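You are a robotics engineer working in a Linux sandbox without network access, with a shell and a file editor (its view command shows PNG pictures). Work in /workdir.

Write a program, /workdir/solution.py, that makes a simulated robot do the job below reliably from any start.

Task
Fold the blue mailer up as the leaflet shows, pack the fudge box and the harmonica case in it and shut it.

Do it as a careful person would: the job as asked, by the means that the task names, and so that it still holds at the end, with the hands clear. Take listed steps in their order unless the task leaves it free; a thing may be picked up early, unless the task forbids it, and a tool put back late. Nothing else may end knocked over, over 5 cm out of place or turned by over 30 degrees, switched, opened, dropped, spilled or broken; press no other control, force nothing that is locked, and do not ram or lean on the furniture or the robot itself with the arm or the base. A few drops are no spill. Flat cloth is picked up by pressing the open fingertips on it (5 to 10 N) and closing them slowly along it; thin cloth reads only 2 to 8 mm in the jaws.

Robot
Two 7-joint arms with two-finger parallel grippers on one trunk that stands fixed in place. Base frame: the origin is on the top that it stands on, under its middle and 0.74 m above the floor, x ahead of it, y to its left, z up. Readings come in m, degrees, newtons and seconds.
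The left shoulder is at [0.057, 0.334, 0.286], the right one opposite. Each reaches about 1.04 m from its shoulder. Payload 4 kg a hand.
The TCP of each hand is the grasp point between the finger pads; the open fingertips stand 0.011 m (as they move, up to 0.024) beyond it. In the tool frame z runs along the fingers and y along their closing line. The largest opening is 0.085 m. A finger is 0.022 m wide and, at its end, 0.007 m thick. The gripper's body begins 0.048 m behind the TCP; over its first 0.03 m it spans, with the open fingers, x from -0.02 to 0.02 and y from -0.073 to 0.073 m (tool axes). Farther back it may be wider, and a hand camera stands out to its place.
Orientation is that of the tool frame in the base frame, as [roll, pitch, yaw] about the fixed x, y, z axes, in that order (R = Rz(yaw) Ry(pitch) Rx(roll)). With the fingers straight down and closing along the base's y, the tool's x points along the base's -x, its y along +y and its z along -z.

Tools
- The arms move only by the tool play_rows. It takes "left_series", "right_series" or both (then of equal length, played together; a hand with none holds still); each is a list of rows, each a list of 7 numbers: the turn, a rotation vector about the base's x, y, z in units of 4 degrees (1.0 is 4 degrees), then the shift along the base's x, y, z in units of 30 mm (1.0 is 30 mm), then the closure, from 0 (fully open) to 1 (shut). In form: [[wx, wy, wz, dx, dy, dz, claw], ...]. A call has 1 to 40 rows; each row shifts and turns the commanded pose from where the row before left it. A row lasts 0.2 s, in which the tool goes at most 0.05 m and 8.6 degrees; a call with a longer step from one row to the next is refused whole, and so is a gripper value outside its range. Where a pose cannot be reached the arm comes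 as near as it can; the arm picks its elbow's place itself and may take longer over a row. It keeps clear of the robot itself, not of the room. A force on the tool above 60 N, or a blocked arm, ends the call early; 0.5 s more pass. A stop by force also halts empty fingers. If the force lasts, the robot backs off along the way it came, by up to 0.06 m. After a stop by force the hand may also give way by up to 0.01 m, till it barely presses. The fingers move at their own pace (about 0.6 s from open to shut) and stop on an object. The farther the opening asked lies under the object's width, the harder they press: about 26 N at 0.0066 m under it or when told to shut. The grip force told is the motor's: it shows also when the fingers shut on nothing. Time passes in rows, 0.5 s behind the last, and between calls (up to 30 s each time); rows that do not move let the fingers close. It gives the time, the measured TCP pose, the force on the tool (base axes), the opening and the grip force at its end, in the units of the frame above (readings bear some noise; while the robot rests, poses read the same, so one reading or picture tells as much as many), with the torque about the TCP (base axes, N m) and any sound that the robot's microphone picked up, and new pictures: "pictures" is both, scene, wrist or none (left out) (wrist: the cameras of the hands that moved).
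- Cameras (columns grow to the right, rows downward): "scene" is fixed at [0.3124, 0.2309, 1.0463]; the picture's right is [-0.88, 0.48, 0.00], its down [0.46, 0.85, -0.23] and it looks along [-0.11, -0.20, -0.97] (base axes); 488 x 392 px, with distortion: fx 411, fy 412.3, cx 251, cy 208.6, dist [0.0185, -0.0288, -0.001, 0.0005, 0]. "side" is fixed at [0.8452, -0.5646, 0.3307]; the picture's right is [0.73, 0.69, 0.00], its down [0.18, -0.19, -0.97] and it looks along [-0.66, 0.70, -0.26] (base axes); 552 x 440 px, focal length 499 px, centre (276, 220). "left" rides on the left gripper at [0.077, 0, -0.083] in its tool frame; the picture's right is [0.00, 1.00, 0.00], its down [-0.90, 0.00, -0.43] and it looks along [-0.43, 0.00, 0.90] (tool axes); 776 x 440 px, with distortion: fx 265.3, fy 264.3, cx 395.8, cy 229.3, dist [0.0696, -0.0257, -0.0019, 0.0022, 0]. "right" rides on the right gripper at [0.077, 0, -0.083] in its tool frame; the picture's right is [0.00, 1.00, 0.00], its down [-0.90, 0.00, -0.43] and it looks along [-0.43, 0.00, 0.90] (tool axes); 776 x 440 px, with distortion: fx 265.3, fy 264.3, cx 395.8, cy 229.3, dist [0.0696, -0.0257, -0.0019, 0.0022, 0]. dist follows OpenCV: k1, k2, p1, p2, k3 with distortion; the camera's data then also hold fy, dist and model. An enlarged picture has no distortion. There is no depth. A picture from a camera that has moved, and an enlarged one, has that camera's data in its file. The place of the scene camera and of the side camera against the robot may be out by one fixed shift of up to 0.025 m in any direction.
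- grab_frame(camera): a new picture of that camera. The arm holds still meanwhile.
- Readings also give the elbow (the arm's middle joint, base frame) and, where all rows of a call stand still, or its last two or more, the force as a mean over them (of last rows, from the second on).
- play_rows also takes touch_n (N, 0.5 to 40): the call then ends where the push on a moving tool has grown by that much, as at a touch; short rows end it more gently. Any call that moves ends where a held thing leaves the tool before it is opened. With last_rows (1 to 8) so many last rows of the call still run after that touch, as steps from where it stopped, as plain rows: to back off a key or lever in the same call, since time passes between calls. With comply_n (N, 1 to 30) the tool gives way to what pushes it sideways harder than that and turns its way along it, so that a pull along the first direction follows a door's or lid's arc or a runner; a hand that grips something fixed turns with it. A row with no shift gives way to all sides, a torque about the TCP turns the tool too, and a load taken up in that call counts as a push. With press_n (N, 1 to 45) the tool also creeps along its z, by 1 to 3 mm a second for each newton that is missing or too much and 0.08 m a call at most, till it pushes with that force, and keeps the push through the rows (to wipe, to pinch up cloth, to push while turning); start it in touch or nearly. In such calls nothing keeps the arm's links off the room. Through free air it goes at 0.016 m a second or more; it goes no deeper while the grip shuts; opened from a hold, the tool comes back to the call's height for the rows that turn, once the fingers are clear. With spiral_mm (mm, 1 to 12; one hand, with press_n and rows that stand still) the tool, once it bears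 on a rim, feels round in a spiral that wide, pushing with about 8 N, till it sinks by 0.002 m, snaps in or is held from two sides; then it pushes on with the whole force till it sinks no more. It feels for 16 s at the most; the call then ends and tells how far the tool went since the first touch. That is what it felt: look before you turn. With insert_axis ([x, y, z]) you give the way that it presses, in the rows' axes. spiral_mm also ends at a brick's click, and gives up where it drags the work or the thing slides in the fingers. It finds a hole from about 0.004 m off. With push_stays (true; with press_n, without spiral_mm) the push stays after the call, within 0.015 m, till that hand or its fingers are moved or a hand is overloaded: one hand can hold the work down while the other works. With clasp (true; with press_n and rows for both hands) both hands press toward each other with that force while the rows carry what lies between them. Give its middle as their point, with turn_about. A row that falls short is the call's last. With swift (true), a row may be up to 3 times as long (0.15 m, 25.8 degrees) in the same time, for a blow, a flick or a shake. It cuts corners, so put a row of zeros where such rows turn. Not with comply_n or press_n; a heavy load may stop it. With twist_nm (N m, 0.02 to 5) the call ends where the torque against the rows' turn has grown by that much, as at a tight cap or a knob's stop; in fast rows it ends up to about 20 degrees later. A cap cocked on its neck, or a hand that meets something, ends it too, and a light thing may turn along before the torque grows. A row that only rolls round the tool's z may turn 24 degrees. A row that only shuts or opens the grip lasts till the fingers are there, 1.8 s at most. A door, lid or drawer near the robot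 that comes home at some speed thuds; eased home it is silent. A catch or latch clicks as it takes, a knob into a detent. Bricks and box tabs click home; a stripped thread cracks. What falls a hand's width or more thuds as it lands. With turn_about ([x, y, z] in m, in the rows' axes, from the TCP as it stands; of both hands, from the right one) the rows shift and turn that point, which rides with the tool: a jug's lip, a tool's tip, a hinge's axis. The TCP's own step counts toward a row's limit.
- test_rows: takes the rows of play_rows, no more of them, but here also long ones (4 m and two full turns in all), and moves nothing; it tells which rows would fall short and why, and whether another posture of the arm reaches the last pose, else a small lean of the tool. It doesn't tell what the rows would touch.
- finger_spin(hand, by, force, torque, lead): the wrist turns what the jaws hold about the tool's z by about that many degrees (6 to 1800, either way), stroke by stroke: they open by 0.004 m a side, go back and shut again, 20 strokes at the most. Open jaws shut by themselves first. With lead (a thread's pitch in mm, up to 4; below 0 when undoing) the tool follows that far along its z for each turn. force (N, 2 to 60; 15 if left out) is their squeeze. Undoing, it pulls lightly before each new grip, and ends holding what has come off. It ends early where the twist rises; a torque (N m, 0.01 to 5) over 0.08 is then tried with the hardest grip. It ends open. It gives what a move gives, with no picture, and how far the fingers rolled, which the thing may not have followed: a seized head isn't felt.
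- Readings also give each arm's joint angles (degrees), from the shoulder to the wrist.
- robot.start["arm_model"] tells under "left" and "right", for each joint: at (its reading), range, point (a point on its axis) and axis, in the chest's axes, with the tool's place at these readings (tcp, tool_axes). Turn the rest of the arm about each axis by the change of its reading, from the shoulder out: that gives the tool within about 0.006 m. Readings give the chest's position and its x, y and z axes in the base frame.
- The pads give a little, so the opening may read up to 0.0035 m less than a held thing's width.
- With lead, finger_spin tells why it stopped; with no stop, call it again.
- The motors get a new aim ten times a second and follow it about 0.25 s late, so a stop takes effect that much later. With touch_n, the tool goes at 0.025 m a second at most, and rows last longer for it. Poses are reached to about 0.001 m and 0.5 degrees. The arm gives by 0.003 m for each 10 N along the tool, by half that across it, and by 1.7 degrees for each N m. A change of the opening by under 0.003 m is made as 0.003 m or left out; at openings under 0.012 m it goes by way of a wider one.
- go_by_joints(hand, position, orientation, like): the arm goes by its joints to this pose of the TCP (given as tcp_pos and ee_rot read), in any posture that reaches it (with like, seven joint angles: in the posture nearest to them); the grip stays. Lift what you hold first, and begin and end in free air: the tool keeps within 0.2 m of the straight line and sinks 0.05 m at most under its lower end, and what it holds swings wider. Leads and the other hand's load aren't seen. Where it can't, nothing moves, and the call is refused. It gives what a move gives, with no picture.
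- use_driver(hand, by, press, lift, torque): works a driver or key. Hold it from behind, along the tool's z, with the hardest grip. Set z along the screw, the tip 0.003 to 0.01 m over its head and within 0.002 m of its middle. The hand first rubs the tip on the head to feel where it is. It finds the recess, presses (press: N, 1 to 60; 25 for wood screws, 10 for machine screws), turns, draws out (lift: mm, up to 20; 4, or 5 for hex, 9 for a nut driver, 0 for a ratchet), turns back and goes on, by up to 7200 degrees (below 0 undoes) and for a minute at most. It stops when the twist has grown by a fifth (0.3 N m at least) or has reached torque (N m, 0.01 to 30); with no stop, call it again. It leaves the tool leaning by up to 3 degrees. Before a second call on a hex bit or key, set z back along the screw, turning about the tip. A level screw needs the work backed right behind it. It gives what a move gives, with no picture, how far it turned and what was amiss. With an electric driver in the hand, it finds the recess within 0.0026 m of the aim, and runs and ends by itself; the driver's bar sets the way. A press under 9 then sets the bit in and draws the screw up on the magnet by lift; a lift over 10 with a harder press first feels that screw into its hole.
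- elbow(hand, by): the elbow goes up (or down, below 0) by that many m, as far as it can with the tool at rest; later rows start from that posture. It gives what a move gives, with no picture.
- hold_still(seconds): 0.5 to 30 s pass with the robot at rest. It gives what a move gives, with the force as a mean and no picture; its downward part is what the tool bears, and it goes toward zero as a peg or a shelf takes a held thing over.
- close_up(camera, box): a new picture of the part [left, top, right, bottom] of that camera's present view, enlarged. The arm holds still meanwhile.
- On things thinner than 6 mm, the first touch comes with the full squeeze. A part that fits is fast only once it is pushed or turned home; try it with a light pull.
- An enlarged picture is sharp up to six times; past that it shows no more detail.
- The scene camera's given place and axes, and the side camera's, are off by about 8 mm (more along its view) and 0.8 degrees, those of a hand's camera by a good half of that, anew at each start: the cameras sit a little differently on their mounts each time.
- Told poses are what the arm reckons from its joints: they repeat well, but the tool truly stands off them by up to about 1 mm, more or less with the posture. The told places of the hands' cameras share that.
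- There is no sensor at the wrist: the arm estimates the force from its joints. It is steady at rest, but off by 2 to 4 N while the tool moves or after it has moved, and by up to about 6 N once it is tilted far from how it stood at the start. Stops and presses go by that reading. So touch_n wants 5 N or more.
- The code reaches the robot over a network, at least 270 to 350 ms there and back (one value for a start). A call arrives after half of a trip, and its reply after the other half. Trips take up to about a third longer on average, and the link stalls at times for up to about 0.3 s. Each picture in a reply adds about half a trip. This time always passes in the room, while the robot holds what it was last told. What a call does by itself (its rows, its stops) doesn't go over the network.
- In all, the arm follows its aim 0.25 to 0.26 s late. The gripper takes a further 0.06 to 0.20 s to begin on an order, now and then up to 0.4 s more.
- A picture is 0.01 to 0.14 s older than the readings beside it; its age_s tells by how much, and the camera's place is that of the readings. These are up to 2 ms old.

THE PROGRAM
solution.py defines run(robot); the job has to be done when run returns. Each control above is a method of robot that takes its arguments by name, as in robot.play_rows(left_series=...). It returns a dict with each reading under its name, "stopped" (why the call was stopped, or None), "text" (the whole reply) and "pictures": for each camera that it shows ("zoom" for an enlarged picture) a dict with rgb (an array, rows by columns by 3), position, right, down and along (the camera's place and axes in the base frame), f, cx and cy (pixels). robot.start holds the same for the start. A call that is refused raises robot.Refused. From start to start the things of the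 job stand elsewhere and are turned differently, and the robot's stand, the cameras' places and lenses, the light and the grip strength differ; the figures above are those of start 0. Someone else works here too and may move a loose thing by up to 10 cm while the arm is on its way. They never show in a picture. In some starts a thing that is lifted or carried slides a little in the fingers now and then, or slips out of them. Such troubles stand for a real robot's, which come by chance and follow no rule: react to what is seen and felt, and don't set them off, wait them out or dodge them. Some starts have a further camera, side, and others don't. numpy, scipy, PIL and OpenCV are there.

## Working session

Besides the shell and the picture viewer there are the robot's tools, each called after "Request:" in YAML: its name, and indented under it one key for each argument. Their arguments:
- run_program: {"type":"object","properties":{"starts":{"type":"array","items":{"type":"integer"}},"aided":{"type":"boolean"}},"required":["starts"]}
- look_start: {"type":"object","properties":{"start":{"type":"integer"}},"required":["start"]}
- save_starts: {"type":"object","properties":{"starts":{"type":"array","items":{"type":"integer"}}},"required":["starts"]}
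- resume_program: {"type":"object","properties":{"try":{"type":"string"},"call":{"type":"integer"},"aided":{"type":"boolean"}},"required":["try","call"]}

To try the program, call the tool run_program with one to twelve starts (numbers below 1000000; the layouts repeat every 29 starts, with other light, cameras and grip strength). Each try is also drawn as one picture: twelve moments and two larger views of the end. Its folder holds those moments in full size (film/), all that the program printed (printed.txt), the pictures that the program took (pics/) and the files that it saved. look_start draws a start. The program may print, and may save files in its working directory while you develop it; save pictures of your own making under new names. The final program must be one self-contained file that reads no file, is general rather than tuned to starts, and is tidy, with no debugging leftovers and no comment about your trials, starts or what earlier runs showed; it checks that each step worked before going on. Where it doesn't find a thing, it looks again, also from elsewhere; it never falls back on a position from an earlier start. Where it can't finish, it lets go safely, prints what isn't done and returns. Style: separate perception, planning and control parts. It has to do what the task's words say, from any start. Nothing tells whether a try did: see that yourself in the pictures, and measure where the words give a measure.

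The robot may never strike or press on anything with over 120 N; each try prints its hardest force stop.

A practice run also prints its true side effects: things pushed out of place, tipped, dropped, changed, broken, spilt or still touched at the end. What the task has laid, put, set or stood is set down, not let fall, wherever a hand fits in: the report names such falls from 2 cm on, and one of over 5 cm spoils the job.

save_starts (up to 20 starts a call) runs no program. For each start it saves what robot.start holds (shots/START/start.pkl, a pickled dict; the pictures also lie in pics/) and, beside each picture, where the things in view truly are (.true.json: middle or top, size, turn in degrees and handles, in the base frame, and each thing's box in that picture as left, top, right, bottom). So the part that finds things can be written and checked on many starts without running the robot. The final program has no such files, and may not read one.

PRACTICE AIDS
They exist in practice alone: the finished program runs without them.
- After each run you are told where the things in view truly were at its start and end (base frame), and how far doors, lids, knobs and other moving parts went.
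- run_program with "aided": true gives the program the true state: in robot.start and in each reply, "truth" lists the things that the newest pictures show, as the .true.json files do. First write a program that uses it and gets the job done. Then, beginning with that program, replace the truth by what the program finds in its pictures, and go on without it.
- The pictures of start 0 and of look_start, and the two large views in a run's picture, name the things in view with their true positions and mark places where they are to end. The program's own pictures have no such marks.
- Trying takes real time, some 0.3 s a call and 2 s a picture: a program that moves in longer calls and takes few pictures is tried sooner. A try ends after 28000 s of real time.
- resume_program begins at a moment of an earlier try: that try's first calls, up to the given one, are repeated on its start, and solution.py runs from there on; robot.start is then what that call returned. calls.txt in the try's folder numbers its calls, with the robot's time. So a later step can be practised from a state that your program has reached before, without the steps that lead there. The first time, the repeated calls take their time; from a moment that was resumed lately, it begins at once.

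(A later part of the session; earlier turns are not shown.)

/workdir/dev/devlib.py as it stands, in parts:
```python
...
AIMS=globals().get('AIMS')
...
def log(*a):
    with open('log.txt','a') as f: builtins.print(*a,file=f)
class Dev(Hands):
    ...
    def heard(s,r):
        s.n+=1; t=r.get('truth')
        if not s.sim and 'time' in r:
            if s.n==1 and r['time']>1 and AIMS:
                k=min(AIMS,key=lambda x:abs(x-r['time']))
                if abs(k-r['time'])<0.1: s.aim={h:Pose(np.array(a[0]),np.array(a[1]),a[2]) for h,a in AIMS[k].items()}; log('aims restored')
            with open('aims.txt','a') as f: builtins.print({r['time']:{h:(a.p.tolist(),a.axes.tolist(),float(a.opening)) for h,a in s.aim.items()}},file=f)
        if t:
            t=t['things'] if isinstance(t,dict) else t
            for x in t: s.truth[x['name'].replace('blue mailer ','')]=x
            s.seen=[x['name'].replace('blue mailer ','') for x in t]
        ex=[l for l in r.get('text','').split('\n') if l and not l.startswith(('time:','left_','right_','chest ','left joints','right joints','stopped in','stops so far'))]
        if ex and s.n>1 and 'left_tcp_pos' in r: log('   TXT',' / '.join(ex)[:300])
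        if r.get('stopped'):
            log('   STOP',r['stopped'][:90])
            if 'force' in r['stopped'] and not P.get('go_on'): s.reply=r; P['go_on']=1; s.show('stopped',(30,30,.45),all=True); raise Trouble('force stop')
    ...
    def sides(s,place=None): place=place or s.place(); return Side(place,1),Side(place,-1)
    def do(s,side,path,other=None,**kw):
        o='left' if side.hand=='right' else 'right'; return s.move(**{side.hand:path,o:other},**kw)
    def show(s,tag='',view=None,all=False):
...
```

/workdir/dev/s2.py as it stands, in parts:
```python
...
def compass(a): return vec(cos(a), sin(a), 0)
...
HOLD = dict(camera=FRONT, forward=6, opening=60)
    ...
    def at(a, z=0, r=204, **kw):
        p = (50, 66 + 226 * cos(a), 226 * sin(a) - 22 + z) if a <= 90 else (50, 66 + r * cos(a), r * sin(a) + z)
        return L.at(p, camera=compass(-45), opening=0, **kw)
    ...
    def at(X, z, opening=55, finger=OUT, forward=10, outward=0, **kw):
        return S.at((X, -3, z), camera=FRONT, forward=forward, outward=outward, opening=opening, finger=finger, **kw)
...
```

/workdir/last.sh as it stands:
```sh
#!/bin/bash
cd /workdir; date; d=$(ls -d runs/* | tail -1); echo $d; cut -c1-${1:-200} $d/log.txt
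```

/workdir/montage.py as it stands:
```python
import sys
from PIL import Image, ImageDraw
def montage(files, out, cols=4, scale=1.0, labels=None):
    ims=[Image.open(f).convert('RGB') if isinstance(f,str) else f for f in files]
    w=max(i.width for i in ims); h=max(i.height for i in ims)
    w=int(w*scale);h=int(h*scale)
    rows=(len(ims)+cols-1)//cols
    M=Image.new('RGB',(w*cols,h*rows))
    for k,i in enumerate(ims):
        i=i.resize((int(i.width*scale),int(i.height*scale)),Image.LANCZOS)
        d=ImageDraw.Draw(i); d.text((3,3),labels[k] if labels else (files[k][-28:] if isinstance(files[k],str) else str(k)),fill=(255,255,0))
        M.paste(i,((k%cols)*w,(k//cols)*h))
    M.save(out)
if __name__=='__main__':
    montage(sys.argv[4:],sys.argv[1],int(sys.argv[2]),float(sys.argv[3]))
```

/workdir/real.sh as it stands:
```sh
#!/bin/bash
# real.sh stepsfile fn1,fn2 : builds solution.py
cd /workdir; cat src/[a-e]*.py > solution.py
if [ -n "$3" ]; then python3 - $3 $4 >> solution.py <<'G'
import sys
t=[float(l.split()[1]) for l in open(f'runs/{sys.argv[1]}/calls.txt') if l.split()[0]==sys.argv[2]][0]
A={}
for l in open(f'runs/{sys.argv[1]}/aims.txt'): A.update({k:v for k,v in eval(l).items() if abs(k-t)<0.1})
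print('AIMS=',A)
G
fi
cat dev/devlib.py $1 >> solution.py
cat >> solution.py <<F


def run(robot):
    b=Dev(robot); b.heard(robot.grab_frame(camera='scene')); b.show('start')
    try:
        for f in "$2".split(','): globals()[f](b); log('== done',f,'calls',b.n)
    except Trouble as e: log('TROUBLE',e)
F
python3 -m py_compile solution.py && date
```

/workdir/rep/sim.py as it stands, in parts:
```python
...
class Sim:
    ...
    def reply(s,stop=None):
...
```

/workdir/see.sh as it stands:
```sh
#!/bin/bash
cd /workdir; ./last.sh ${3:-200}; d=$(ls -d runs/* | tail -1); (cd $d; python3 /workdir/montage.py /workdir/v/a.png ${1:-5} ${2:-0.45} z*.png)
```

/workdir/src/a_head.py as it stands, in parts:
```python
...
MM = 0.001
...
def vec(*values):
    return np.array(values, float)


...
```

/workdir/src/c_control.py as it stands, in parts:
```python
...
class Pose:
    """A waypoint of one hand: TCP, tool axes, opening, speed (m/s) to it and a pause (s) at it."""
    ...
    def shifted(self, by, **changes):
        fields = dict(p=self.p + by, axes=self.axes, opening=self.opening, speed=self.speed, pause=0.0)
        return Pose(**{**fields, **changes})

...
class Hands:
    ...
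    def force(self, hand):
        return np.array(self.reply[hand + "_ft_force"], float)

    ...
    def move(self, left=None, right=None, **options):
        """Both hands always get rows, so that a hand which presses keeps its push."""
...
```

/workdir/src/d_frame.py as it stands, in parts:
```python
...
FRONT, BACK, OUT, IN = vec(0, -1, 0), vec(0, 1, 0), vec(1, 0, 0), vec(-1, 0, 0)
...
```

View /workdir/v/a.png

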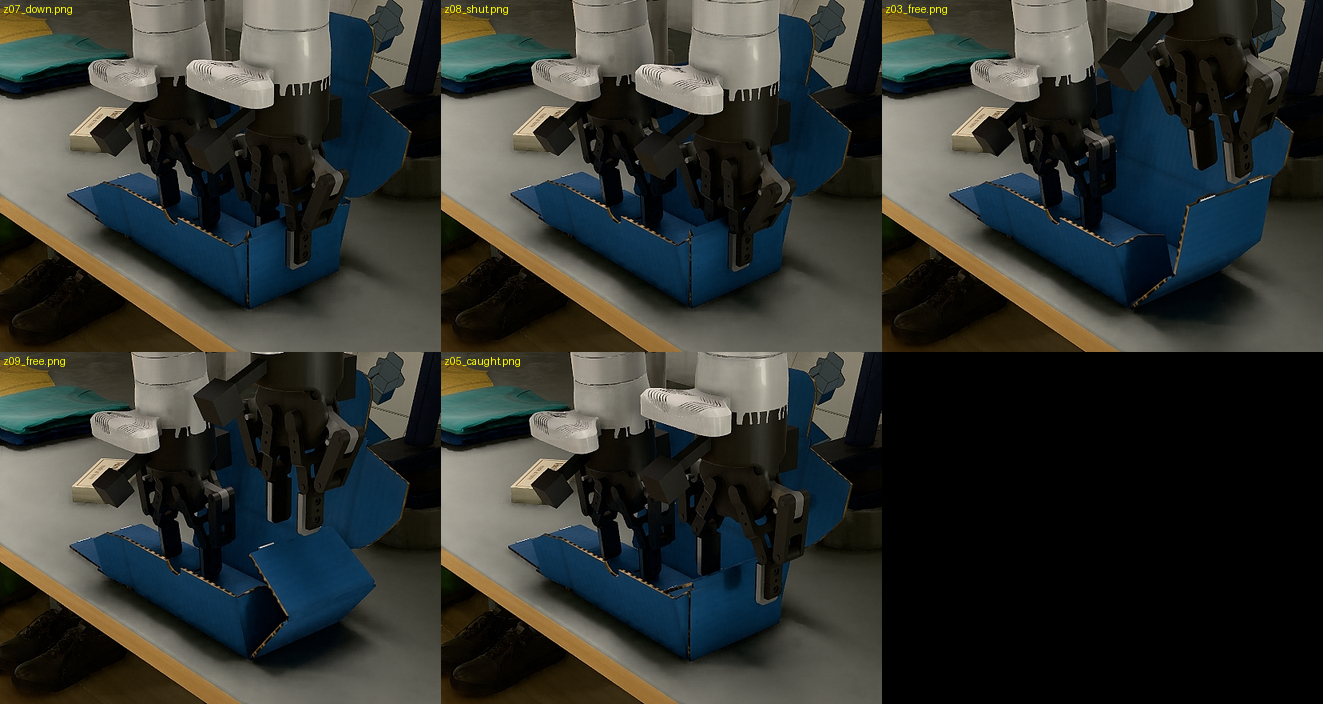

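```bash
cd /workdir; cat >> dev/s2.py <<'E'

def seat(b):
    S = b.sides()[0]
    g = lambda z, w=0, X=85, **k: S.at((X, -3, z), camera=FRONT, opening=w, **k)
    def tell(tag, v=None):
        b.show(tag, v, all=True); log('     opening', round(b.reply['left_opening'], 4), 'grip', b.reply['left_grasp_force'], 'tcp', b.reply['left_tcp_pos'])
    tell('now')
    for z in (17, 12, 7):
        b.do(S, [g(z, speed=15, pause=0.4)]); tell(f'z{z}', (0, 10, .3) if z == 7 else None)
    b.do(S, [g(7, 24, pause=0.6), g(35, 24, speed=40)]); tell('up', (0, 10, .3))
    b.do(S, [g(35, 0, speed=40, pause=0.8)]); tell('pinch')
    for z in (25, 15):
        b.do(S, [g(z, speed=15, pause=0.4)]); tell(f'z{z}')
    b.do(S, [g(15, 30, pause=0.6), g(110, 30, speed=60)]); tell('free', (0, 10, .3))
E
./real.sh dev/s2.py seat 034_start12 85
```

```text
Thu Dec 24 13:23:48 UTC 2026
```

Request:
resume_program:
  try: "034_start12"
  call: 85
  aided: true

```text
start 12: the program ran to its end; ended at 223 s after 20 calls; force stops 0; side effects: none; picture: runs/035_start12/film.png
truly, at the start (base frame, m): blue mailer middle [0.217, -0.021, 0.002], turned 88.0 degrees; fudge box middle [0.185, -0.355, 0.011], turned 39.0 degrees; blue mailer inside top [0.213, -0.021, 0.003], turned 88.0 degrees; harmonica case middle [0.286, 0.326, 0.011], turned 147.0 degrees; blue mailer left front ear middle [0.299, -0.132, 0.002], turned to -0.0 degrees (shut 90.0, open 0.0); blue mailer right front ear middle [0.305, 0.085, 0.002], turned to -0.0 degrees (shut 90.0, open 0.0); blue mailer left inner wall middle [0.212, -0.213, 0.002], turned to 0.0 degrees (shut 90.0, open 0.0); blue mailer left wall top middle [0.213, -0.178, 0.002], turned to 0.0 degrees (shut 90.0, open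 0.0); blue mailer right inner wall middle [0.223, 0.171, 0.002], turned to 0.0 degrees (shut 90.0, open 0.0); blue mailer right wall top middle [0.222, 0.136, 0.002], turned to 0.0 degrees (shut 90.0, open 0.0); blue mailer right outer wall middle [0.221, 0.1, 0.002], turned to -0.0 degrees (shut 90.0, open 0.0); blue mailer front wall middle [0.303, -0.024, 0.002], turned to 0.0 degrees (shut 90.0, open 0.0); blue mailer left outer wall middle [0.214, -0.142, 0.002], turned to -0.0 degrees (shut 90.0, open 0.0); blue mailer right back ear middle [0.135, 0.09, 0.002], turned to 0.0 degrees (shut 90.0, open 0.0); blue mailer left back ear middle [0.129, -0.127, 0.002], turned to 0.0 degrees (shut 90.0, open 0.0)
truly, at the end (base frame, m): blue mailer middle [0.273, 0.019, 0.002], turned 90.0 degrees; fudge box middle [0.185, -0.355, 0.011], turned 39.0 degrees; blue mailer inside top [0.269, 0.019, 0.003], turned 90.0 degrees; harmonica case middle [0.286, 0.326, 0.011], turned 147.0 degrees; blue mailer left outer wall middle [0.273, -0.102, 0.002], turned to 0.6 degrees (shut 90.0, open 0.0); blue mailer left back ear middle [0.212, -0.09, 0.032], turned to -0.9 degrees (shut 90.0, open 0.0); blue mailer left wall top middle [0.273, -0.138, 0.002], turned to 1.1 degrees (shut 90.0, open 0.0); blue mailer right inner wall middle [0.273, 0.119, 0.072], turned to 72.4 degrees (shut 90.0, open 0.0); blue mailer left front ear middle [0.334, -0.09, 0.032], turned to -5.1 degrees (shut 90.0, open 0.0); blue mailer right lid wing middle [0.195, 0.12, 0.117], turned to 0.1 degrees (shut 90.0, open 0.0); blue mailer right wall top middle [0.273, 0.148, 0.056], turned to 33.4 degrees (shut 90.0, open 0.0); blue mailer left inner wall middle [0.273, -0.173, 0.004], turned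 to 0.5 degrees (shut 90.0, open 0.0); blue mailer right front ear middle [0.309, 0.106, 0.036], turned to 85.6 degrees (shut 90.0, open 0.0); blue mailer right back ear middle [0.236, 0.104, 0.037], turned to 88.6 degrees (shut 90.0, open 0.0); blue mailer right outer wall middle [0.273, 0.127, 0.027], turned to 51.6 degrees (shut 90.0, open 0.0); blue mailer left lid wing middle [0.195, -0.082, 0.117], turned to 0.0 degrees (shut 90.0, open 0.0)
truly, parts that move: blue mailer left front ear turns from 90 (shut) to 0 (open) degrees: -0 at the start, -5.1 to -0 on the way, -5.1 at the end; blue mailer right front ear turns from 90 (shut) to 0 (open) degrees: -0 at the start, -0 to 90 on the way, 85.6 at the end; blue mailer left inner wall turns from 90 (shut) to 0 (open) degrees: 0 at the start, 0 to 0.5 on the way, 0.5 at the end; blue mailer left wall top turns from 90 (shut) to 0 (open) degrees: 0 at the start, 0 to 1.5 on the way, 1.1 at the end; blue mailer right inner wall turns from 90 (shut) to 0 (open) degrees: 0 at the start, 0 to 126.2 on the way, 72.4 at the end; blue mailer right wall top turns from 90 (shut) to 0 (open) degrees: 0 at the start, -3 to 59.4 on the way, 33.4 at the end; blue mailer right outer wall turns from 90 (shut) to 0 (open) degrees: -0 at the start, -0.1 to 90.4 on the way, 51.6 at the end; blue mailer front wall turns from 90 (shut) to 0 (open) degrees: 0 at the start, 0 to 80 on the way, 80 at the end
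```

```bash
cd /workdir; ./see.sh 3 0.8
```

```text
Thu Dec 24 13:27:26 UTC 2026
runs/035_start12
start t=194 M=274,10,2/90/0 BW=76 FW=77 LFE=-5 RBE=90 RFE=90 RIW=123 ROW=90 RWT=46 l[0,-6,7] r[-4,-1,35]
now t=194 M=274,10,2/90/0 BW=76 FW=77 LFE=-5 RBE=90 RFE=90 RIW=123 ROW=90 RWT=46 l[0,-6,7] r[-4,-1,35]
     opening 0.0171 grip 24.6 tcp [0.2762, 0.091, 0.0481]
z17 t=199 M=273,13,2/90/0 BW=78 FW=78 LFE=-5 RBE=90 RFE=90 RIW=123 ROW=90 RWT=56 l[-2,-1,17] r[0,1,-1]
     opening 0.0096 grip 26.2 tcp [0.276, 0.0976, 0.0445]
z12 t=201 M=273,13,2/90/0 BW=78 FW=78 LFE=-5 RBE=90 RFE=90 RIW=122 ROW=90 RWT=57 l[-2,2,26] r[0,1,-1]
     opening 0.0093 grip 25.0 tcp [0.2761, 0.0977, 0.0441]
z7 t=203 M=273,12,2/90/0 BW=79 FW=79 LFE=-5 RBE=90 RFE=90 RIW=122 ROW=90 RWT=58 l[-1,3,27] r[0,1,-1]
     opening 0.0093 grip 25.5 tcp [0.2764, 0.0976, 0.0393]
up t=207 M=273,23,9/90/4 BW=79 FW=79 LFE=-5 LOW=2 LWT=2 RBE=90 RFE=90 RIW=117 ROW=90 RWT=44 l[0,-1,-2] r[0,0,2]
     opening 0.0243 grip 1.7 tcp [0.276, 0.0991, 0.0565]
pinch t=211 M=273,14,10/90/3 BW=80 FW=80 LFE=-5 LOW=0 RBE=90 RFE=90 RIW=122 ROW=90 RWT=58 l[0,-1,-2] r[1,1,3]
     opening 0.0096 grip 32.2 tcp [0.2766, 0.0978, 0.057]
z25 t=215 M=272,13,4/90/1 BW=80 FW=80 LFE=-5 RBE=90 RFE=90 RIW=121 ROW=90 RWT=59 l[1,-1,0] r[1,1,1]
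     opening 0.0093 grip 31.7 tcp [0.2764, 0.098, 0.0475]
z15 t=217 M=273,12,2/90/0 BW=80 FW=80 LFE=-5 RBE=90 RFE=90 RIW=120 ROW=90 RWT=59 l[1,0,15] r[1,1,0]
     opening 0.0093 grip 31.5 tcp [0.2766, 0.0976, 0.0441]
free t=222 M=273,19,2/90/0 LFE=-5 RBE=89 RFE=86 RIW=72 ROW=52 RWT=33 l[1,-1,-2] r[0,-1,-1]
     opening 0.03 grip 0.1 tcp [0.2763, 0.0981, 0.1309]
== done seat calls 20
```

View /workdir/v/a.png

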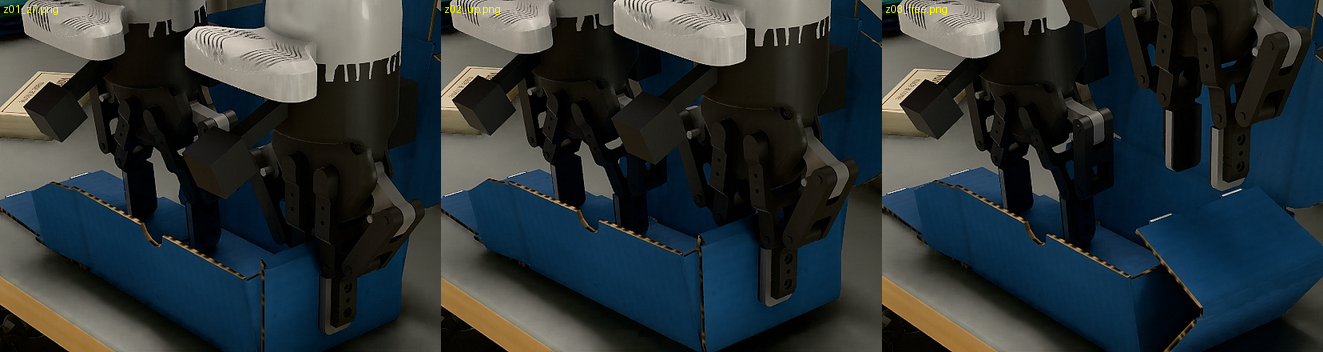

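```bash
cd /workdir; grep -n AIMS= solution.py | cut -c1-200; cut -c1-30 runs/034_start12/aims.txt | tail -8; cat runs/035_start12/calls.txt | tail -22; cut -c1-30 runs/035_start12/aims.txt | head -5; sed -n 1,200p rep/go.py; wc rep/*.py
```

```text
174:AIMS= {}
179:AIMS=globals().get('AIMS')
{174.3: {'left': ([0.280208598
{178.1: {'left': ([0.280117161
{182.2: {'left': ([0.276, 0.10
{184.3: {'left': ([0.276, 0.10
{186.9: {'left': ([0.276, 0.08
{189.0: {'left': ([0.276, 0.08
{193.3: {'left': ([0.276, 0.09
{197.3: {'left': ([0.276, 0.09
84 193.3 s play_rows
85 193.6 s close_up
86 194.1 s grab_frame
87 194.5 s grab_frame
88 194.9 s grab_frame
89 198.8 s play_rows
90 199.1 s grab_frame
91 200.8 s play_rows
92 201.1 s grab_frame
93 202.8 s play_rows
94 203.1 s grab_frame
95 203.5 s close_up
96 207.1 s play_rows
97 207.3 s close_up
98 211.4 s play_rows
99 211.7 s grab_frame
100 214.6 s play_rows
101 214.8 s grab_frame
102 217.0 s play_rows
103 217.2 s grab_frame
104 221.9 s play_rows
105 222.2 s close_up
{193.6: {'left': ([0.2762, 0.0
{198.8: {'left': ([0.277, 0.09
{200.8: {'left': ([0.277, 0.09
{202.8: {'left': ([0.277, 0.09
{207.1: {'left': ([0.277, 0.09
"""python3 go.py expfile [load=name] [save=name] [k=v ...]: runs src + experiment on the replica."""
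import sys,os,glob,pickle,time
sys.path[:0]=['/workdir/rep','/workdir']; os.chdir('/workdir/rep')
from sim import Sim
from montage import montage
from PIL import Image
kw=dict(a.split('=',1) for a in sys.argv[2:]); load=kw.pop('load',None); save=kw.pop('save',None); fn=kw.pop('fn','run'); cols=int(kw.pop('cols',3))
P={k[2:]:eval(v) for k,v in kw.items() if k.startswith('p_')}
s=Sim(**{k:eval(v) for k,v in kw.items() if not k.startswith('p_')})
st=pickle.load(open(load+'.pkl','rb')) if load else None
if st: s.load(st[0])
g={'P':P}; exec(compile(''.join(open(f).read() for f in sorted(glob.glob('/workdir/src/[a-e]*.py'))+['/workdir/dev/devlib.py','/workdir/'+sys.argv[1]]),'prog','exec'),g)
g['log']=print; t=time.time(); b=g['Dev'](s)
if st:
    for h in ('left','right'): b.aim[h]=g['Pose'](*s.cmd[h],st[1][h])
    b.prev={k:v for k,v in st[2].items()}
try:
    for f in fn.split(','): g[f](b)
finally:
    if b.shots: montage([Image.fromarray(i) for _,i in b.shots],'/workdir/v/a.png',cols,1.0,[t for t,_ in b.shots])
if save: pickle.dump((s.save(),{h:b.aim[h].opening for h in b.aim},b.prev),open(save+'.pkl','wb'))
print('wall %.0fs'%(time.time()-t))
   22   110  1262 rep/go.py
   39   115  2333 rep/kin.py
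  227  1123 18521 rep/sim.py
  288  1348 22116 total
```

```bash
cd /workdir; python3 - <<'E'
s=open('real.sh').read()
s=s.replace("for l in open(f'runs/{sys.argv[1]}/aims.txt'): A.update({k:v for k,v in eval(l).items() if abs(k-t)<0.1})\nprint('AIMS=',A)",
"for l in open(f'runs/{sys.argv[1]}/aims.txt'): A.update({k:v for k,v in eval(l).items() if k<t+0.06})\nprint('AIMS=',A[max(A)])")
open('real.sh','w').write(s)
s=open('dev/devlib.py').read()
a=s.index("            if s.n==1 and r['time']>1"); b=s.index("            with open('aims.txt'")
s=s[:a]+"            if s.n==1 and r['time']>1 and AIMS: s.aim={h:Pose(np.array(a[0]),np.array(a[1]),a[2]) for h,a in AIMS.items()}; log('aims restored')\n"+s[b:]
open('dev/devlib.py','w').write(s)
E
cat >> dev/s2.py <<'E'

def seat2(b):
    S = b.sides()[0]
    g = lambda z, w=0, X=85, Y=20, f=32, **k: S.at((X, Y, z), camera=FRONT, opening=w, forward=f, **k)
    def tell(tag, v=None):
        b.show(tag, v, all=True); log('     opening', round(b.reply['left_opening'], 4), 'grip', b.reply['left_grasp_force'], 'tcp', b.reply['left_tcp_pos'])
    b.do(S, [g(25, 16, Y=-3, f=0, speed=30), g(28, 16, speed=40)]); tell('leaned', (0, 10, .3))
    for z in (20, 15, 10, 6):
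        b.do(S, [g(z, 16, speed=15, pause=0.4)]); tell(f'z{z}', (0, 10, .3) if z == 10 else None)
        if b.force('left')[2] > 35: break
    b.do(S, [g(z, 0, speed=20, pause=1.0)]); tell('pinch', (0, 10, .3))
    b.do(S, [g(z, 30, pause=0.6), g(110, 30, Y=-20, speed=60)]); tell('free', (0, 10, .3))
E
./real.sh dev/s2.py seat2 034_start12 85
```

```text
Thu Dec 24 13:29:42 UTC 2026
```

Request:
resume_program:
  try: "034_start12"
  call: 85
  aided: true

```text
start 12: the program ran to its end; ended at 216 s after 17 calls; force stops 0; side effects: gift box is still touched; gift box left side is still touched; picture: runs/036_start12/film.png
truly, at the start (base frame, m): blue mailer middle [0.217, -0.021, 0.002], turned 88.0 degrees; fudge box middle [0.185, -0.355, 0.011], turned 39.0 degrees; blue mailer inside top [0.213, -0.021, 0.003], turned 88.0 degrees; harmonica case middle [0.286, 0.326, 0.011], turned 147.0 degrees; blue mailer left front ear middle [0.299, -0.132, 0.002], turned to -0.0 degrees (shut 90.0, open 0.0); blue mailer right front ear middle [0.305, 0.085, 0.002], turned to -0.0 degrees (shut 90.0, open 0.0); blue mailer left inner wall middle [0.212, -0.213, 0.002], turned to 0.0 degrees (shut 90.0, open 0.0); blue mailer left wall top middle [0.213, -0.178, 0.002], turned to 0.0 degrees (shut 90.0, open 0.0); blue mailer right inner wall middle [0.223, 0.171, 0.002], turned to 0.0 degrees (shut 90.0, open 0.0); blue mailer right wall top middle [0.222, 0.136, 0.002], turned to 0.0 degrees (shut 90.0, open 0.0); blue mailer right outer wall middle [0.221, 0.1, 0.002], turned to -0.0 degrees (shut 90.0, open 0.0); blue mailer front wall middle [0.303, -0.024, 0.002], turned to 0.0 degrees (shut 90.0, open 0.0); blue mailer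 left outer wall middle [0.214, -0.142, 0.002], turned to -0.0 degrees (shut 90.0, open 0.0); blue mailer right back ear middle [0.135, 0.09, 0.002], turned to 0.0 degrees (shut 90.0, open 0.0); blue mailer left back ear middle [0.129, -0.127, 0.002], turned to 0.0 degrees (shut 90.0, open 0.0)
truly, at the end (base frame, m): blue mailer middle [0.269, 0.012, 0.002], turned 93.0 degrees; fudge box middle [0.185, -0.355, 0.011], turned 39.0 degrees; blue mailer inside top [0.265, 0.011, 0.003], turned 93.0 degrees; harmonica case middle [0.286, 0.326, 0.011], turned 147.0 degrees; blue mailer left outer wall middle [0.275, -0.109, 0.001], turned to -0.0 degrees (shut 90.0, open 0.0); blue mailer left back ear middle [0.214, -0.1, 0.032], turned to -1.2 degrees (shut 90.0, open 0.0); blue mailer left wall top middle [0.276, -0.145, 0.002], turned to 1.0 degrees (shut 90.0, open 0.0); blue mailer right inner wall middle [0.264, 0.112, 0.073], turned to 71.9 degrees (shut 90.0, open 0.0); blue mailer left front ear middle [0.335, -0.094, 0.032], turned to -5.1 degrees (shut 90.0, open 0.0); blue mailer right front ear middle [0.301, 0.1, 0.036], turned to 85.5 degrees (shut 90.0, open 0.0); blue mailer right wall top middle [0.263, 0.141, 0.056], turned to 31.6 degrees (shut 90.0, open 0.0); blue mailer left inner wall middle [0.278, -0.18, 0.002], turned to 0.5 degrees (shut 90.0, open 0.0); blue mailer back wall middle [0.209, 0.009, 0.034], turned to 78.9 degrees (shut 90.0, open 0.0); blue mailer left lid wing middle [0.196, -0.093, 0.117], turned to 0.0 degrees (shut 90.0, open 0.0); blue mailer right outer wall middle [0.264, 0.12, 0.027], turned to 51.6 degrees (shut 90.0, open 0.0); blue mailer right lid wing middle [0.187, 0.109, 0.117], turned to 0.1 degrees (shut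 90.0, open 0.0)
truly, parts that move: blue mailer left front ear turns from 90 (shut) to 0 (open) degrees: -0 at the start, -5.1 to -0 on the way, -5.1 at the end; blue mailer right front ear turns from 90 (shut) to 0 (open) degrees: -0 at the start, -0 to 89.9 on the way, 85.5 at the end; blue mailer left inner wall turns from 90 (shut) to 0 (open) degrees: 0 at the start, 0 to 0.5 on the way, 0.5 at the end; blue mailer left wall top turns from 90 (shut) to 0 (open) degrees: 0 at the start, 0 to 1 on the way, 1 at the end; blue mailer right inner wall turns from 90 (shut) to 0 (open) degrees: 0 at the start, 0 to 123.3 on the way, 71.9 at the end; blue mailer right wall top turns from 90 (shut) to 0 (open) degrees: 0 at the start, 0 to 57.4 on the way, 31.6 at the end; blue mailer right outer wall turns from 90 (shut) to 0 (open) degrees: -0 at the start, -0 to 90.4 on the way, 51.6 at the end; blue mailer front wall turns from 90 (shut) to 0 (open) degrees: 0 at the start, 0 to 79.8 on the way, 79.8 at the end
```

```bash
cd /workdir; ./see.sh 2 1.0
```

```text
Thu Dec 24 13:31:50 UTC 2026
runs/036_start12
aims restored
start t=194 M=274,10,2/90/0 BW=76 FW=77 LFE=-5 RBE=90 RFE=90 RIW=123 ROW=90 RWT=46 l[0,-6,7] r[-4,-1,35]
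leaned t=197 M=269,12,2/93/0 BW=77 FW=78 LFE=-5 RBE=90 RFE=90 RIW=123 ROW=90 RWT=43 l[13,-2,8] r[-3,0,34]
     opening 0.0192 grip 14.9 tcp [0.2736, 0.0923, 0.0509]
z20 t=200 M=269,12,2/93/0 BW=78 FW=78 LFE=-5 RBE=90 RFE=90 RIW=122 ROW=90 RWT=47 l[8,0,10] r[-3,0,34]
     opening 0.0183 grip 8.0 tcp [0.2692, 0.0928, 0.0437]
z15 t=202 M=269,12,2/93/0 BW=79 FW=78 LFE=-5 RBE=90 RFE=90 RIW=122 ROW=90 RWT=49 l[4,0,10] r[-3,0,34]
     opening 0.0171 grip 5.2 tcp [0.2677, 0.0934, 0.0379]
z10 t=204 M=269,12,2/93/0 BW=79 FW=79 LFE=-5 RBE=90 RFE=90 RIW=122 ROW=90 RWT=49 l[4,1,19] r[-3,-1,33]
     opening 0.0177 grip 6.3 tcp [0.2678, 0.0931, 0.0361]
z6 t=206 M=269,12,2/93/0 BW=79 FW=79 LFE=-5 RBE=90 RFE=90 RIW=122 ROW=90 RWT=50 l[3,2,28] r[-3,-1,34]
     opening 0.0177 grip 5.2 tcp [0.2682, 0.0933, 0.0353]
pinch t=210 M=269,12,2/93/0 BW=80 FW=80 LFE=-5 RBE=90 RFE=90 RIW=122 ROW=90 RWT=57 l[4,6,26] r[-3,-1,33]
     opening 0.0099 grip 34.4 tcp [0.2681, 0.0962, 0.0346]
free t=215 M=269,12,2/93/0 BW=79 LFE=-5 RFE=86 RIW=72 ROW=52 RWT=32 l[2,0,-1] r[-1,-2,33]
     opening 0.0303 grip 0.0 tcp [0.3061, 0.0941, 0.13]
== done seat2 calls 17
```

View /workdir/v/a.png

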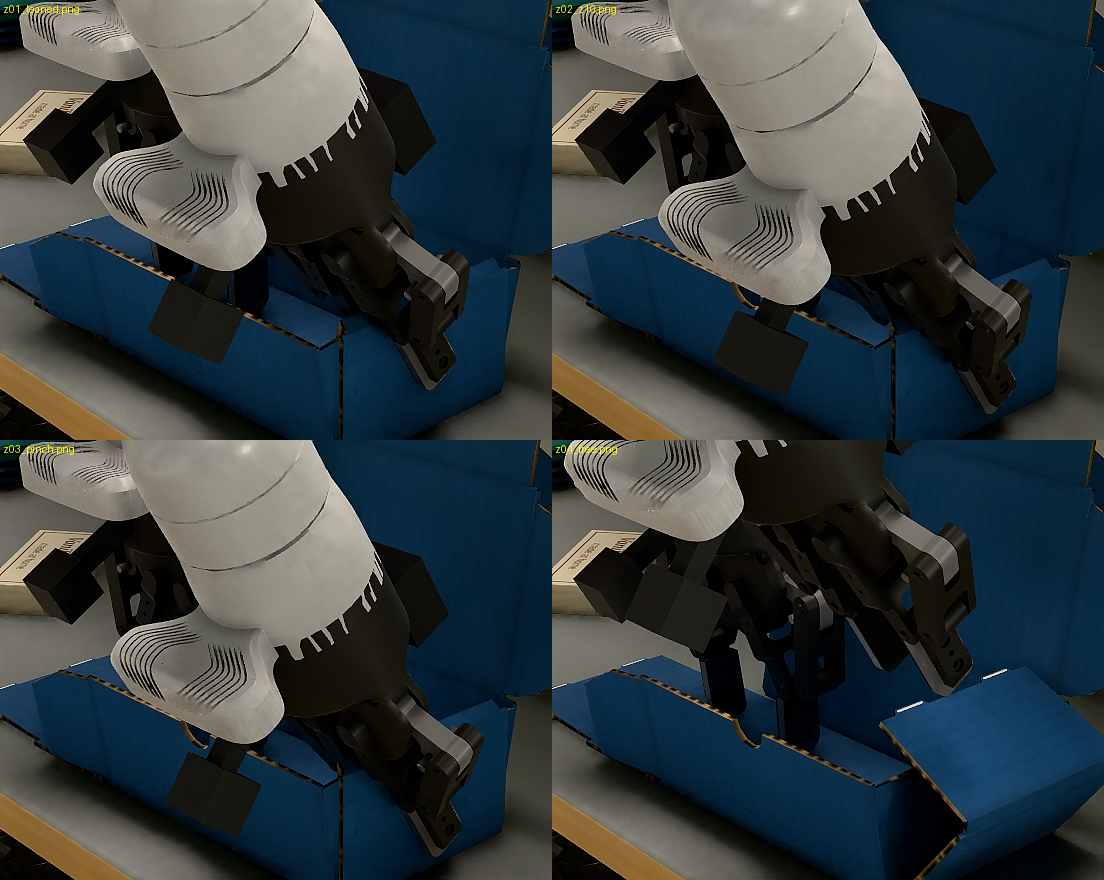

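```bash
cd /workdir; tail -8 runs/036_start12/calls.txt; cat >> dev/s2.py <<'E'

def tell(b, tag, v=None):
    b.show(tag, v, all=True); log('     opening', round(b.reply['left_opening'], 4), 'grip', b.reply['left_grasp_force'], 'tcp', b.reply['left_tcp_pos'])
def seat3(b):
    L, R = b.sides()
    for k in range(3):
        b.move(left=[b.aim['left'].shifted(vec(0, 0, -0.004), speed=0.015, pause=0.4)]); tell(b, 'lower')
        if b.force('left')[2] > 44: break
    b.move(right=[R.at((95, 20, 20), **HOLD), R.at((95, 0, 30), **HOLD), R.at((95, 0, 110), **HOLD)])
    at = lambda p, lean, **kw: R.at(p, camera=compass(-45), forward=0.75 * lean, outward=0.6 * lean, **kw)
    b.do(R, [at((150, -20, 110), 25), at((165, 40, 60), 38), at((158, 100, 28), 42), at((99, 100, 28), 42, speed=60), at((99, 72, 28), 42, speed=40)]); tell(b, 'behind')
    b.do(R, [at((99, 64, 28), 42, speed=20, pause=1)]); tell(b, 'back', (0, 10, .4))
    b.do(R, [at((99, 100, 28), 42), at((158, 100, 28), 42), at((165, 40, 60), 38), at((150, -20, 110), 25)])
    f = lambda Y, z, **k: R.at((60, Y, z), camera=FRONT, forward=20, **k)
    b.do(R, [f(-100, 110), f(-95, 45), f(-76, 45, speed=40)]); tell(b, 'front')
    b.do(R, [f(-64, 45, speed=20, pause=1)]); tell(b, 'front', (0, 10, .4))
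    b.do(R, [f(-90, 45), f(-100, 110)])
    b.move(left=[b.aim['left'].shifted(vec(0, 0, 0.008), opening=0.03, pause=0.6), b.aim['left'].shifted(vec(0.03, 0, 0.1), opening=0.03, speed=0.06)]); tell(b, 'free', (0, 10, .3))
E
./real.sh dev/s2.py seat3 036_start12 100
```

```text
95 204.3 s play_rows
96 204.6 s close_up
97 206.4 s play_rows
98 206.7 s grab_frame
99 209.8 s play_rows
100 210.1 s close_up
101 215.0 s play_rows
102 215.3 s close_up
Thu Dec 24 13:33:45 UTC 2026
```

Request:
resume_program:
  try: "036_start12"
  call: 100
  aided: true

```text
start 12: the program ran to its end; ended at 240 s after 20 calls; force stops 0; side effects: gift box right side is still touched; gift box right inner is still touched; gift box front is still touched; picture: runs/037_start12/film.png
truly, at the start (base frame, m): blue mailer middle [0.217, -0.021, 0.002], turned 88.0 degrees; fudge box middle [0.185, -0.355, 0.011], turned 39.0 degrees; blue mailer inside top [0.213, -0.021, 0.003], turned 88.0 degrees; harmonica case middle [0.286, 0.326, 0.011], turned 147.0 degrees; blue mailer left front ear middle [0.299, -0.132, 0.002], turned to -0.0 degrees (shut 90.0, open 0.0); blue mailer right front ear middle [0.305, 0.085, 0.002], turned to -0.0 degrees (shut 90.0, open 0.0); blue mailer left inner wall middle [0.212, -0.213, 0.002], turned to 0.0 degrees (shut 90.0, open 0.0); blue mailer left wall top middle [0.213, -0.178, 0.002], turned to 0.0 degrees (shut 90.0, open 0.0); blue mailer right inner wall middle [0.223, 0.171, 0.002], turned to 0.0 degrees (shut 90.0, open 0.0); blue mailer right wall top middle [0.222, 0.136, 0.002], turned to 0.0 degrees (shut 90.0, open 0.0); blue mailer right outer wall middle [0.221, 0.1, 0.002], turned to -0.0 degrees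 (shut 90.0, open 0.0); blue mailer front wall middle [0.303, -0.024, 0.002], turned to 0.0 degrees (shut 90.0, open 0.0); blue mailer left outer wall middle [0.214, -0.142, 0.002], turned to -0.0 degrees (shut 90.0, open 0.0); blue mailer right back ear middle [0.135, 0.09, 0.002], turned to 0.0 degrees (shut 90.0, open 0.0); blue mailer left back ear middle [0.129, -0.127, 0.002], turned to 0.0 degrees (shut 90.0, open 0.0)
truly, at the end (base frame, m): blue mailer middle [0.304, 0.028, 0.065], turned 90.0 degrees; fudge box middle [0.185, -0.355, 0.011], turned 39.0 degrees; blue mailer inside top [0.3, 0.028, 0.065], turned 90.0 degrees; harmonica case middle [0.286, 0.326, 0.011], turned 147.0 degrees; blue mailer right inner wall middle [0.289, 0.087, 0.119], turned to 104.2 degrees (shut 90.0, open 0.0); blue mailer right outer wall middle [0.292, 0.108, 0.116], turned to 88.5 degrees (shut 90.0, open 0.0); blue mailer right wall top middle [0.279, 0.099, 0.146], turned to 47.6 degrees (shut 90.0, open 0.0); blue mailer right front ear middle [0.324, 0.1, 0.129], turned to 89.2 degrees (shut 90.0, open 0.0); blue mailer right back ear middle [0.259, 0.107, 0.103], turned to 89.2 degrees (shut 90.0, open 0.0); blue mailer front wall middle [0.346, 0.016, 0.116], turned to 81.4 degrees (shut 90.0, open 0.0); blue mailer left front ear middle [0.348, -0.09, 0.09], turned to -5.1 degrees (shut 90.0, open 0.0); blue mailer back wall middle [0.238, 0.027, 0.072], turned to 81.3 degrees (shut 90.0, open 0.0); blue mailer right lid wing middle [0.193, 0.109, 0.166], turned to 0.1 degrees (shut 90.0, open 0.0); blue mailer left outer wall middle [0.303, -0.089, 0.038], turned to 2.3 degrees (shut 90.0, open 0.0); blue mailer lid middle [0.193, 0.011, 0.142], turned to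 -1.1 degrees (shut 90.0, open 0.0); blue mailer left wall top middle [0.302, -0.125, 0.031], turned to 1.0 degrees (shut 90.0, open 0.0)
truly, parts that move: blue mailer left front ear turns from 90 (shut) to 0 (open) degrees: -0 at the start, -5.1 to -0 on the way, -5.1 at the end; blue mailer right front ear turns from 90 (shut) to 0 (open) degrees: -0 at the start, -0 to 90 on the way, 89.2 at the end; blue mailer left inner wall turns from 90 (shut) to 0 (open) degrees: 0 at the start, 0 to 0.5 on the way, 0.5 at the end; blue mailer left wall top turns from 90 (shut) to 0 (open) degrees: 0 at the start, 0 to 1 on the way, 1 at the end; blue mailer right inner wall turns from 90 (shut) to 0 (open) degrees: 0 at the start, 0 to 123.3 on the way, 104.2 at the end; blue mailer right wall top turns from 90 (shut) to 0 (open) degrees: 0 at the start, 0 to 64.5 on the way, 47.6 at the end; blue mailer right outer wall turns from 90 (shut) to 0 (open) degrees: -0 at the start, -0 to 90.4 on the way, 88.5 at the end; blue mailer front wall turns from 90 (shut) to 0 (open) degrees: 0 at the start, 0 to 81.7 on the way, 81.4 at the end
```

```bash
cd /workdir; ./see.sh 3 0.8
```

```text
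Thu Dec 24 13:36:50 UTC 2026
runs/037_start12
aims restored
start t=210 M=269,12,2/93/0 BW=80 FW=80 LFE=-5 RBE=90 RFE=90 RIW=122 ROW=90 RWT=58 l[3,6,24] r[-3,-1,34]
lower t=213 M=269,12,2/93/0 BW=80 FW=80 LFE=-5 RBE=90 RFE=90 RIW=120 ROW=90 RWT=60 l[4,8,34] r[-3,-1,34]
     opening 0.0096 grip 33.8 tcp [0.2685, 0.0966, 0.0346]
lower t=215 M=269,12,2/93/0 BW=81 FW=81 LFE=-5 RBE=90 RFE=90 RIW=117 ROW=90 RWT=63 l[0,2,45] r[-3,0,33]
     opening 0.0099 grip 34.6 tcp [0.2687, 0.0966, 0.0338]
   STOP stopped in row 3 (right hand): the held thing left the tool; the commanded pose is now the
behind t=221 M=266,15,2/90/0 BW=91 FW=81 LBE=36 RBE=90 RFE=90 RIW=116 ROW=90 RWT=64 l[2,8,5] r[1,-3,9]
     opening 0.0093 grip 33.0 tcp [0.2689, 0.0997, 0.0337]
back t=224 M=266,13,2/91/0 BW=91 FW=81 LBE=49 RBE=90 RFE=90 RIW=116 ROW=90 RWT=64 l[1,5,3] r[0,0,6]
     opening 0.0093 grip 32.6 tcp [0.2692, 0.098, 0.0337]
front t=230 M=266,10,2/91/0 BW=89 FW=81 LBE=20 LFE=-5 RBE=90 RFE=90 RIW=116 ROW=90 RWT=64 l[2,0,4] r[1,2,-2]
     opening 0.0093 grip 32.5 tcp [0.269, 0.0953, 0.0341]
front t=233 M=264,11,2/90/0 BW=89 FW=82 LBE=20 LFE=-5 RBE=90 RFE=90 RIW=116 ROW=90 RWT=64 l[1,0,5] r[4,2,0]
     opening 0.0093 grip 32.2 tcp [0.2689, 0.0959, 0.034]
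free t=240 M=304,28,65/90/26 BW=81 FW=81 LFE=-5 LOW=2 RBE=89 RFE=89 RIW=104 ROW=88 RWT=48 l[2,0,0] r[1,2,0]
     opening 0.0303 grip 0.8 tcp [0.2988, 0.0956, 0.1324]
== done seat3 calls 20
```

View /workdir/v/a.png

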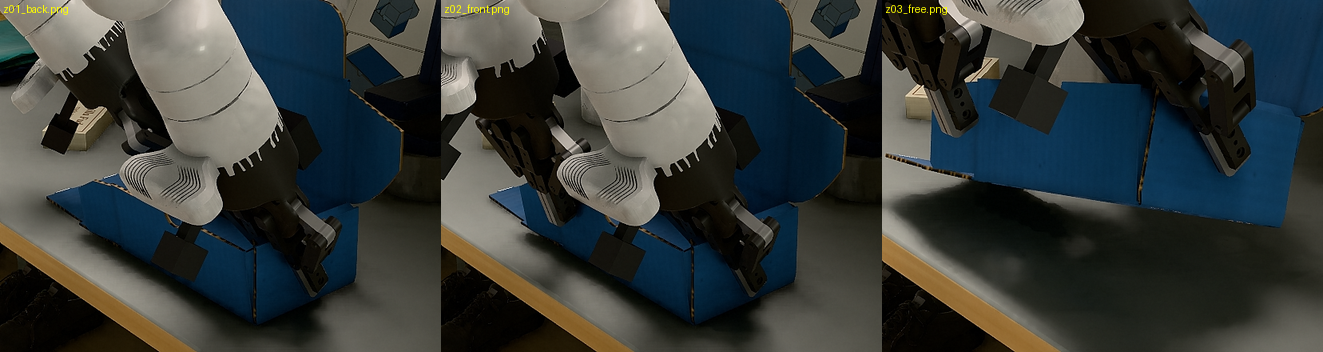

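```bash
cd /workdir; sed -n '101,107p' runs/037_start12/calls.txt; cat >> dev/s2.py <<'E'

def seat4(b):
    L, R = b.sides()
    def go(tag, X=0, z=0, w=None, v=None):
        a = b.aim['left']; b.move(left=[a.shifted(L.axes @ vec(X, 0, z) * MM, speed=0.015, pause=0.6, opening=a.opening if w is None else w * MM)]); tell(b, tag, v)
    go('loose', w=13); go('in', X=-3); go('in', X=-3); go('down', z=-3, v=(0, 10, .3)); go('out', X=6); go('shut', w=0); go('loose', w=13); go('down', z=-2); go('shut', w=0, v=(0, 10, .3))
    go('open', w=40, z=14)
    b.move(left=[b.aim['left'].shifted(vec(0.03, 0, 0.1), speed=0.06)]); tell(b, 'free', (0, 10, .3))
E
./real.sh dev/s2.py seat4 037_start12 105
```

```text
101 210.5 s grab_frame
102 211.0 s grab_frame
103 212.7 s play_rows
104 213.0 s grab_frame
105 214.7 s play_rows
106 215.0 s grab_frame
107 216.7 s play_rows
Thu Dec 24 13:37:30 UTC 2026
```

Request:
resume_program:
  try: "037_start12"
  call: 105
  aided: true

```text
start 12: the program ran to its end; ended at 248 s after 25 calls; force stops 0; side effects: gift box is still touched; gift box left dust is still touched; gift box left side is still touched; picture: runs/038_start12/film.png
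truly, at the start (base frame, m): blue mailer middle [0.217, -0.021, 0.002], turned 88.0 degrees; fudge box middle [0.185, -0.355, 0.011], turned 39.0 degrees; blue mailer inside top [0.213, -0.021, 0.003], turned 88.0 degrees; harmonica case middle [0.286, 0.326, 0.011], turned 147.0 degrees; blue mailer left front ear middle [0.299, -0.132, 0.002], turned to -0.0 degrees (shut 90.0, open 0.0); blue mailer right front ear middle [0.305, 0.085, 0.002], turned to -0.0 degrees (shut 90.0, open 0.0); blue mailer left inner wall middle [0.212, -0.213, 0.002], turned to 0.0 degrees (shut 90.0, open 0.0); blue mailer left wall top middle [0.213, -0.178, 0.002], turned to 0.0 degrees (shut 90.0, open 0.0); blue mailer right inner wall middle [0.223, 0.171, 0.002], turned to 0.0 degrees (shut 90.0, open 0.0); blue mailer right wall top middle [0.222, 0.136, 0.002], turned to 0.0 degrees (shut 90.0, open 0.0); blue mailer right outer wall middle [0.221, 0.1, 0.002], turned to -0.0 degrees (shut 90.0, open 0.0); blue mailer front wall middle [0.303, -0.024, 0.002], turned to 0.0 degrees (shut 90.0, open 0.0); blue mailer left outer wall middle [0.214, -0.142, 0.002], turned to -0.0 degrees (shut 90.0, open 0.0); blue mailer right back ear middle [0.135, 0.09, 0.002], turned to 0.0 degrees (shut 90.0, open 0.0); blue mailer left back ear middle [0.129, -0.127, 0.002], turned to 0.0 degrees (shut 90.0, open 0.0)
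truly, at the end (base frame, m): blue mailer middle [0.269, 0.011, 0.002], turned 92.0 degrees; fudge box middle [0.185, -0.355, 0.011], turned 39.0 degrees; blue mailer inside top [0.265, 0.011, 0.003], turned 92.0 degrees; harmonica case middle [0.286, 0.326, 0.011], turned 147.0 degrees; blue mailer left outer wall middle [0.274, -0.11, 0.001], turned to -0.0 degrees (shut 90.0, open 0.0); blue mailer left back ear middle [0.217, -0.1, 0.032], turned to -1.2 degrees (shut 90.0, open 0.0); blue mailer left wall top middle [0.276, -0.146, 0.002], turned to 1.0 degrees (shut 90.0, open 0.0); blue mailer right wall top middle [0.266, 0.096, 0.066], turned to 92.8 degrees (shut 90.0, open 0.0); blue mailer left front ear middle [0.331, -0.095, 0.033], turned to -5.1 degrees (shut 90.0, open 0.0); blue mailer right front ear middle [0.297, 0.097, 0.033], turned to 89.5 degrees (shut 90.0, open 0.0); blue mailer right inner wall middle [0.266, 0.092, 0.034], turned to 86.5 degrees (shut 90.0, open 0.0); blue mailer right outer wall middle [0.266, 0.099, 0.034], turned to 89.6 degrees (shut 90.0, open 0.0); blue mailer right lid wing middle [0.198, 0.109, 0.118], turned to 0.1 degrees (shut 90.0, open 0.0); blue mailer left inner wall middle [0.277, -0.181, 0.002], turned to 0.5 degrees (shut 90.0, open 0.0); blue mailer back wall middle [0.213, 0.009, 0.034], turned to 85.3 degrees (shut 90.0, open 0.0); blue mailer left lid wing middle [0.206, -0.093, 0.118], turned to -2.3 degrees (shut 90.0, open 0.0)
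truly, parts that move: blue mailer left front ear turns from 90 (shut) to 0 (open) degrees: -0 at the start, -5.1 to -0 on the way, -5.1 at the end; blue mailer right front ear turns from 90 (shut) to 0 (open) degrees: -0 at the start, -0 to 91.5 on the way, 89.5 at the end; blue mailer left inner wall turns from 90 (shut) to 0 (open) degrees: 0 at the start, 0 to 0.5 on the way, 0.5 at the end; blue mailer left wall top turns from 90 (shut) to 0 (open) degrees: 0 at the start, 0 to 1 on the way, 1 at the end; blue mailer right inner wall turns from 90 (shut) to 0 (open) degrees: 0 at the start, 0 to 122.1 on the way, 86.5 at the end; blue mailer right wall top turns from 90 (shut) to 0 (open) degrees: 0 at the start, 0 to 94 on the way, 92.8 at the end; blue mailer right outer wall turns from 90 (shut) to 0 (open) degrees: -0 at the start, -0 to 90.6 on the way, 89.6 at the end; blue mailer front wall turns from 90 (shut) to 0 (open) degrees: 0 at the start, 0 to 87.9 on the way, 87.9 at the end
```

```bash
cd /workdir; ./see.sh 3 0.8
```

```text
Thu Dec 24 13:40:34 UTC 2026
runs/038_start12
aims restored
start t=215 M=269,12,2/93/0 BW=81 FW=81 LFE=-5 RBE=90 RFE=90 RIW=116 ROW=90 RWT=63 l[0,2,45] r[-3,0,33]
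loose t=219 M=269,11,2/92/0 BW=81 FW=81 LFE=-5 RBE=90 RFE=90 RIW=116 ROW=90 RWT=61 l[4,0,3] r[-2,-1,32]
     opening 0.0135 grip 0.4 tcp [0.2697, 0.0968, 0.0346]
in t=221 M=269,11,2/92/0 BW=81 FW=82 LFE=-5 RBE=91 RFE=90 RIW=108 ROW=91 RWT=68 l[1,14,42] r[-2,-1,31]
     opening 0.0135 grip 0.4 tcp [0.2697, 0.0955, 0.0324]
in t=223 M=269,11,2/92/0 BW=82 FW=82 LFE=-5 RBE=91 RFE=91 RIW=108 ROW=90 RWT=69 l[2,20,42] r[-2,0,32]
     opening 0.0135 grip 0.0 tcp [0.2697, 0.095, 0.0324]
down t=225 M=269,11,2/92/0 BW=82 FW=82 LFE=-5 RBE=92 RFE=92 RIW=108 ROW=91 RWT=69 l[2,19,49] r[-2,-1,31]
     opening 0.0135 grip 0.6 tcp [0.27, 0.0944, 0.0323]
out t=228 M=269,11,2/92/0 BW=82 FW=82 LFE=-5 RBE=92 RFE=92 RIW=108 ROW=91 RWT=69 l[2,7,48] r[-2,-1,31]
     opening 0.0135 grip 0.1 tcp [0.2701, 0.0945, 0.0322]
shut t=231 M=269,11,2/92/0 BW=82 FW=82 LFE=-5 RBE=90 RFE=90 RIW=107 ROW=90 RWT=73 l[0,10,41] r[-1,-1,30]
     opening 0.0105 grip 35.5 tcp [0.2702, 0.0959, 0.0322]
   TXT heard: click, click
loose t=234 M=269,11,2/92/0 BW=83 FW=83 LFE=-5 RBE=90 RFE=90 RIW=93 ROW=90 RWT=87 l[3,7,45] r[-2,-1,31]
     opening 0.0141 grip 0.0 tcp [0.27, 0.0945, 0.0309]
down t=236 M=269,11,2/92/0 BW=84 FW=84 LFE=-5 RBE=90 RFE=90 RIW=91 ROW=90 RWT=89 l[2,6,48] r[-1,-1,31]
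     opening 0.0141 grip 0.2 tcp [0.2701, 0.0943, 0.0304]
shut t=240 M=269,11,2/92/0 BW=85 FW=88 LFE=-5 RBE=90 RFE=90 RIW=88 ROW=90 RWT=93 l[2,10,52] r[-1,-1,31]
     opening 0.0105 grip 32.1 tcp [0.2704, 0.0958, 0.0301]
open t=244 M=269,11,2/92/0 BW=85 FW=88 LFE=-5 RBE=90 RFE=90 RIW=86 ROW=90 RWT=94 l[6,3,12] r[-1,-1,32]
     opening 0.0399 grip 0.1 tcp [0.2689, 0.0951, 0.032]
free t=247 M=269,11,2/92/0 BW=85 LFE=-5 LLW=-2 RFE=90 RIW=86 ROW=90 RWT=93 l[2,0,0] r[-1,-1,32]
     opening 0.0399 grip 0.0 tcp [0.2961, 0.0938, 0.1274]
== done seat4 calls 25
```

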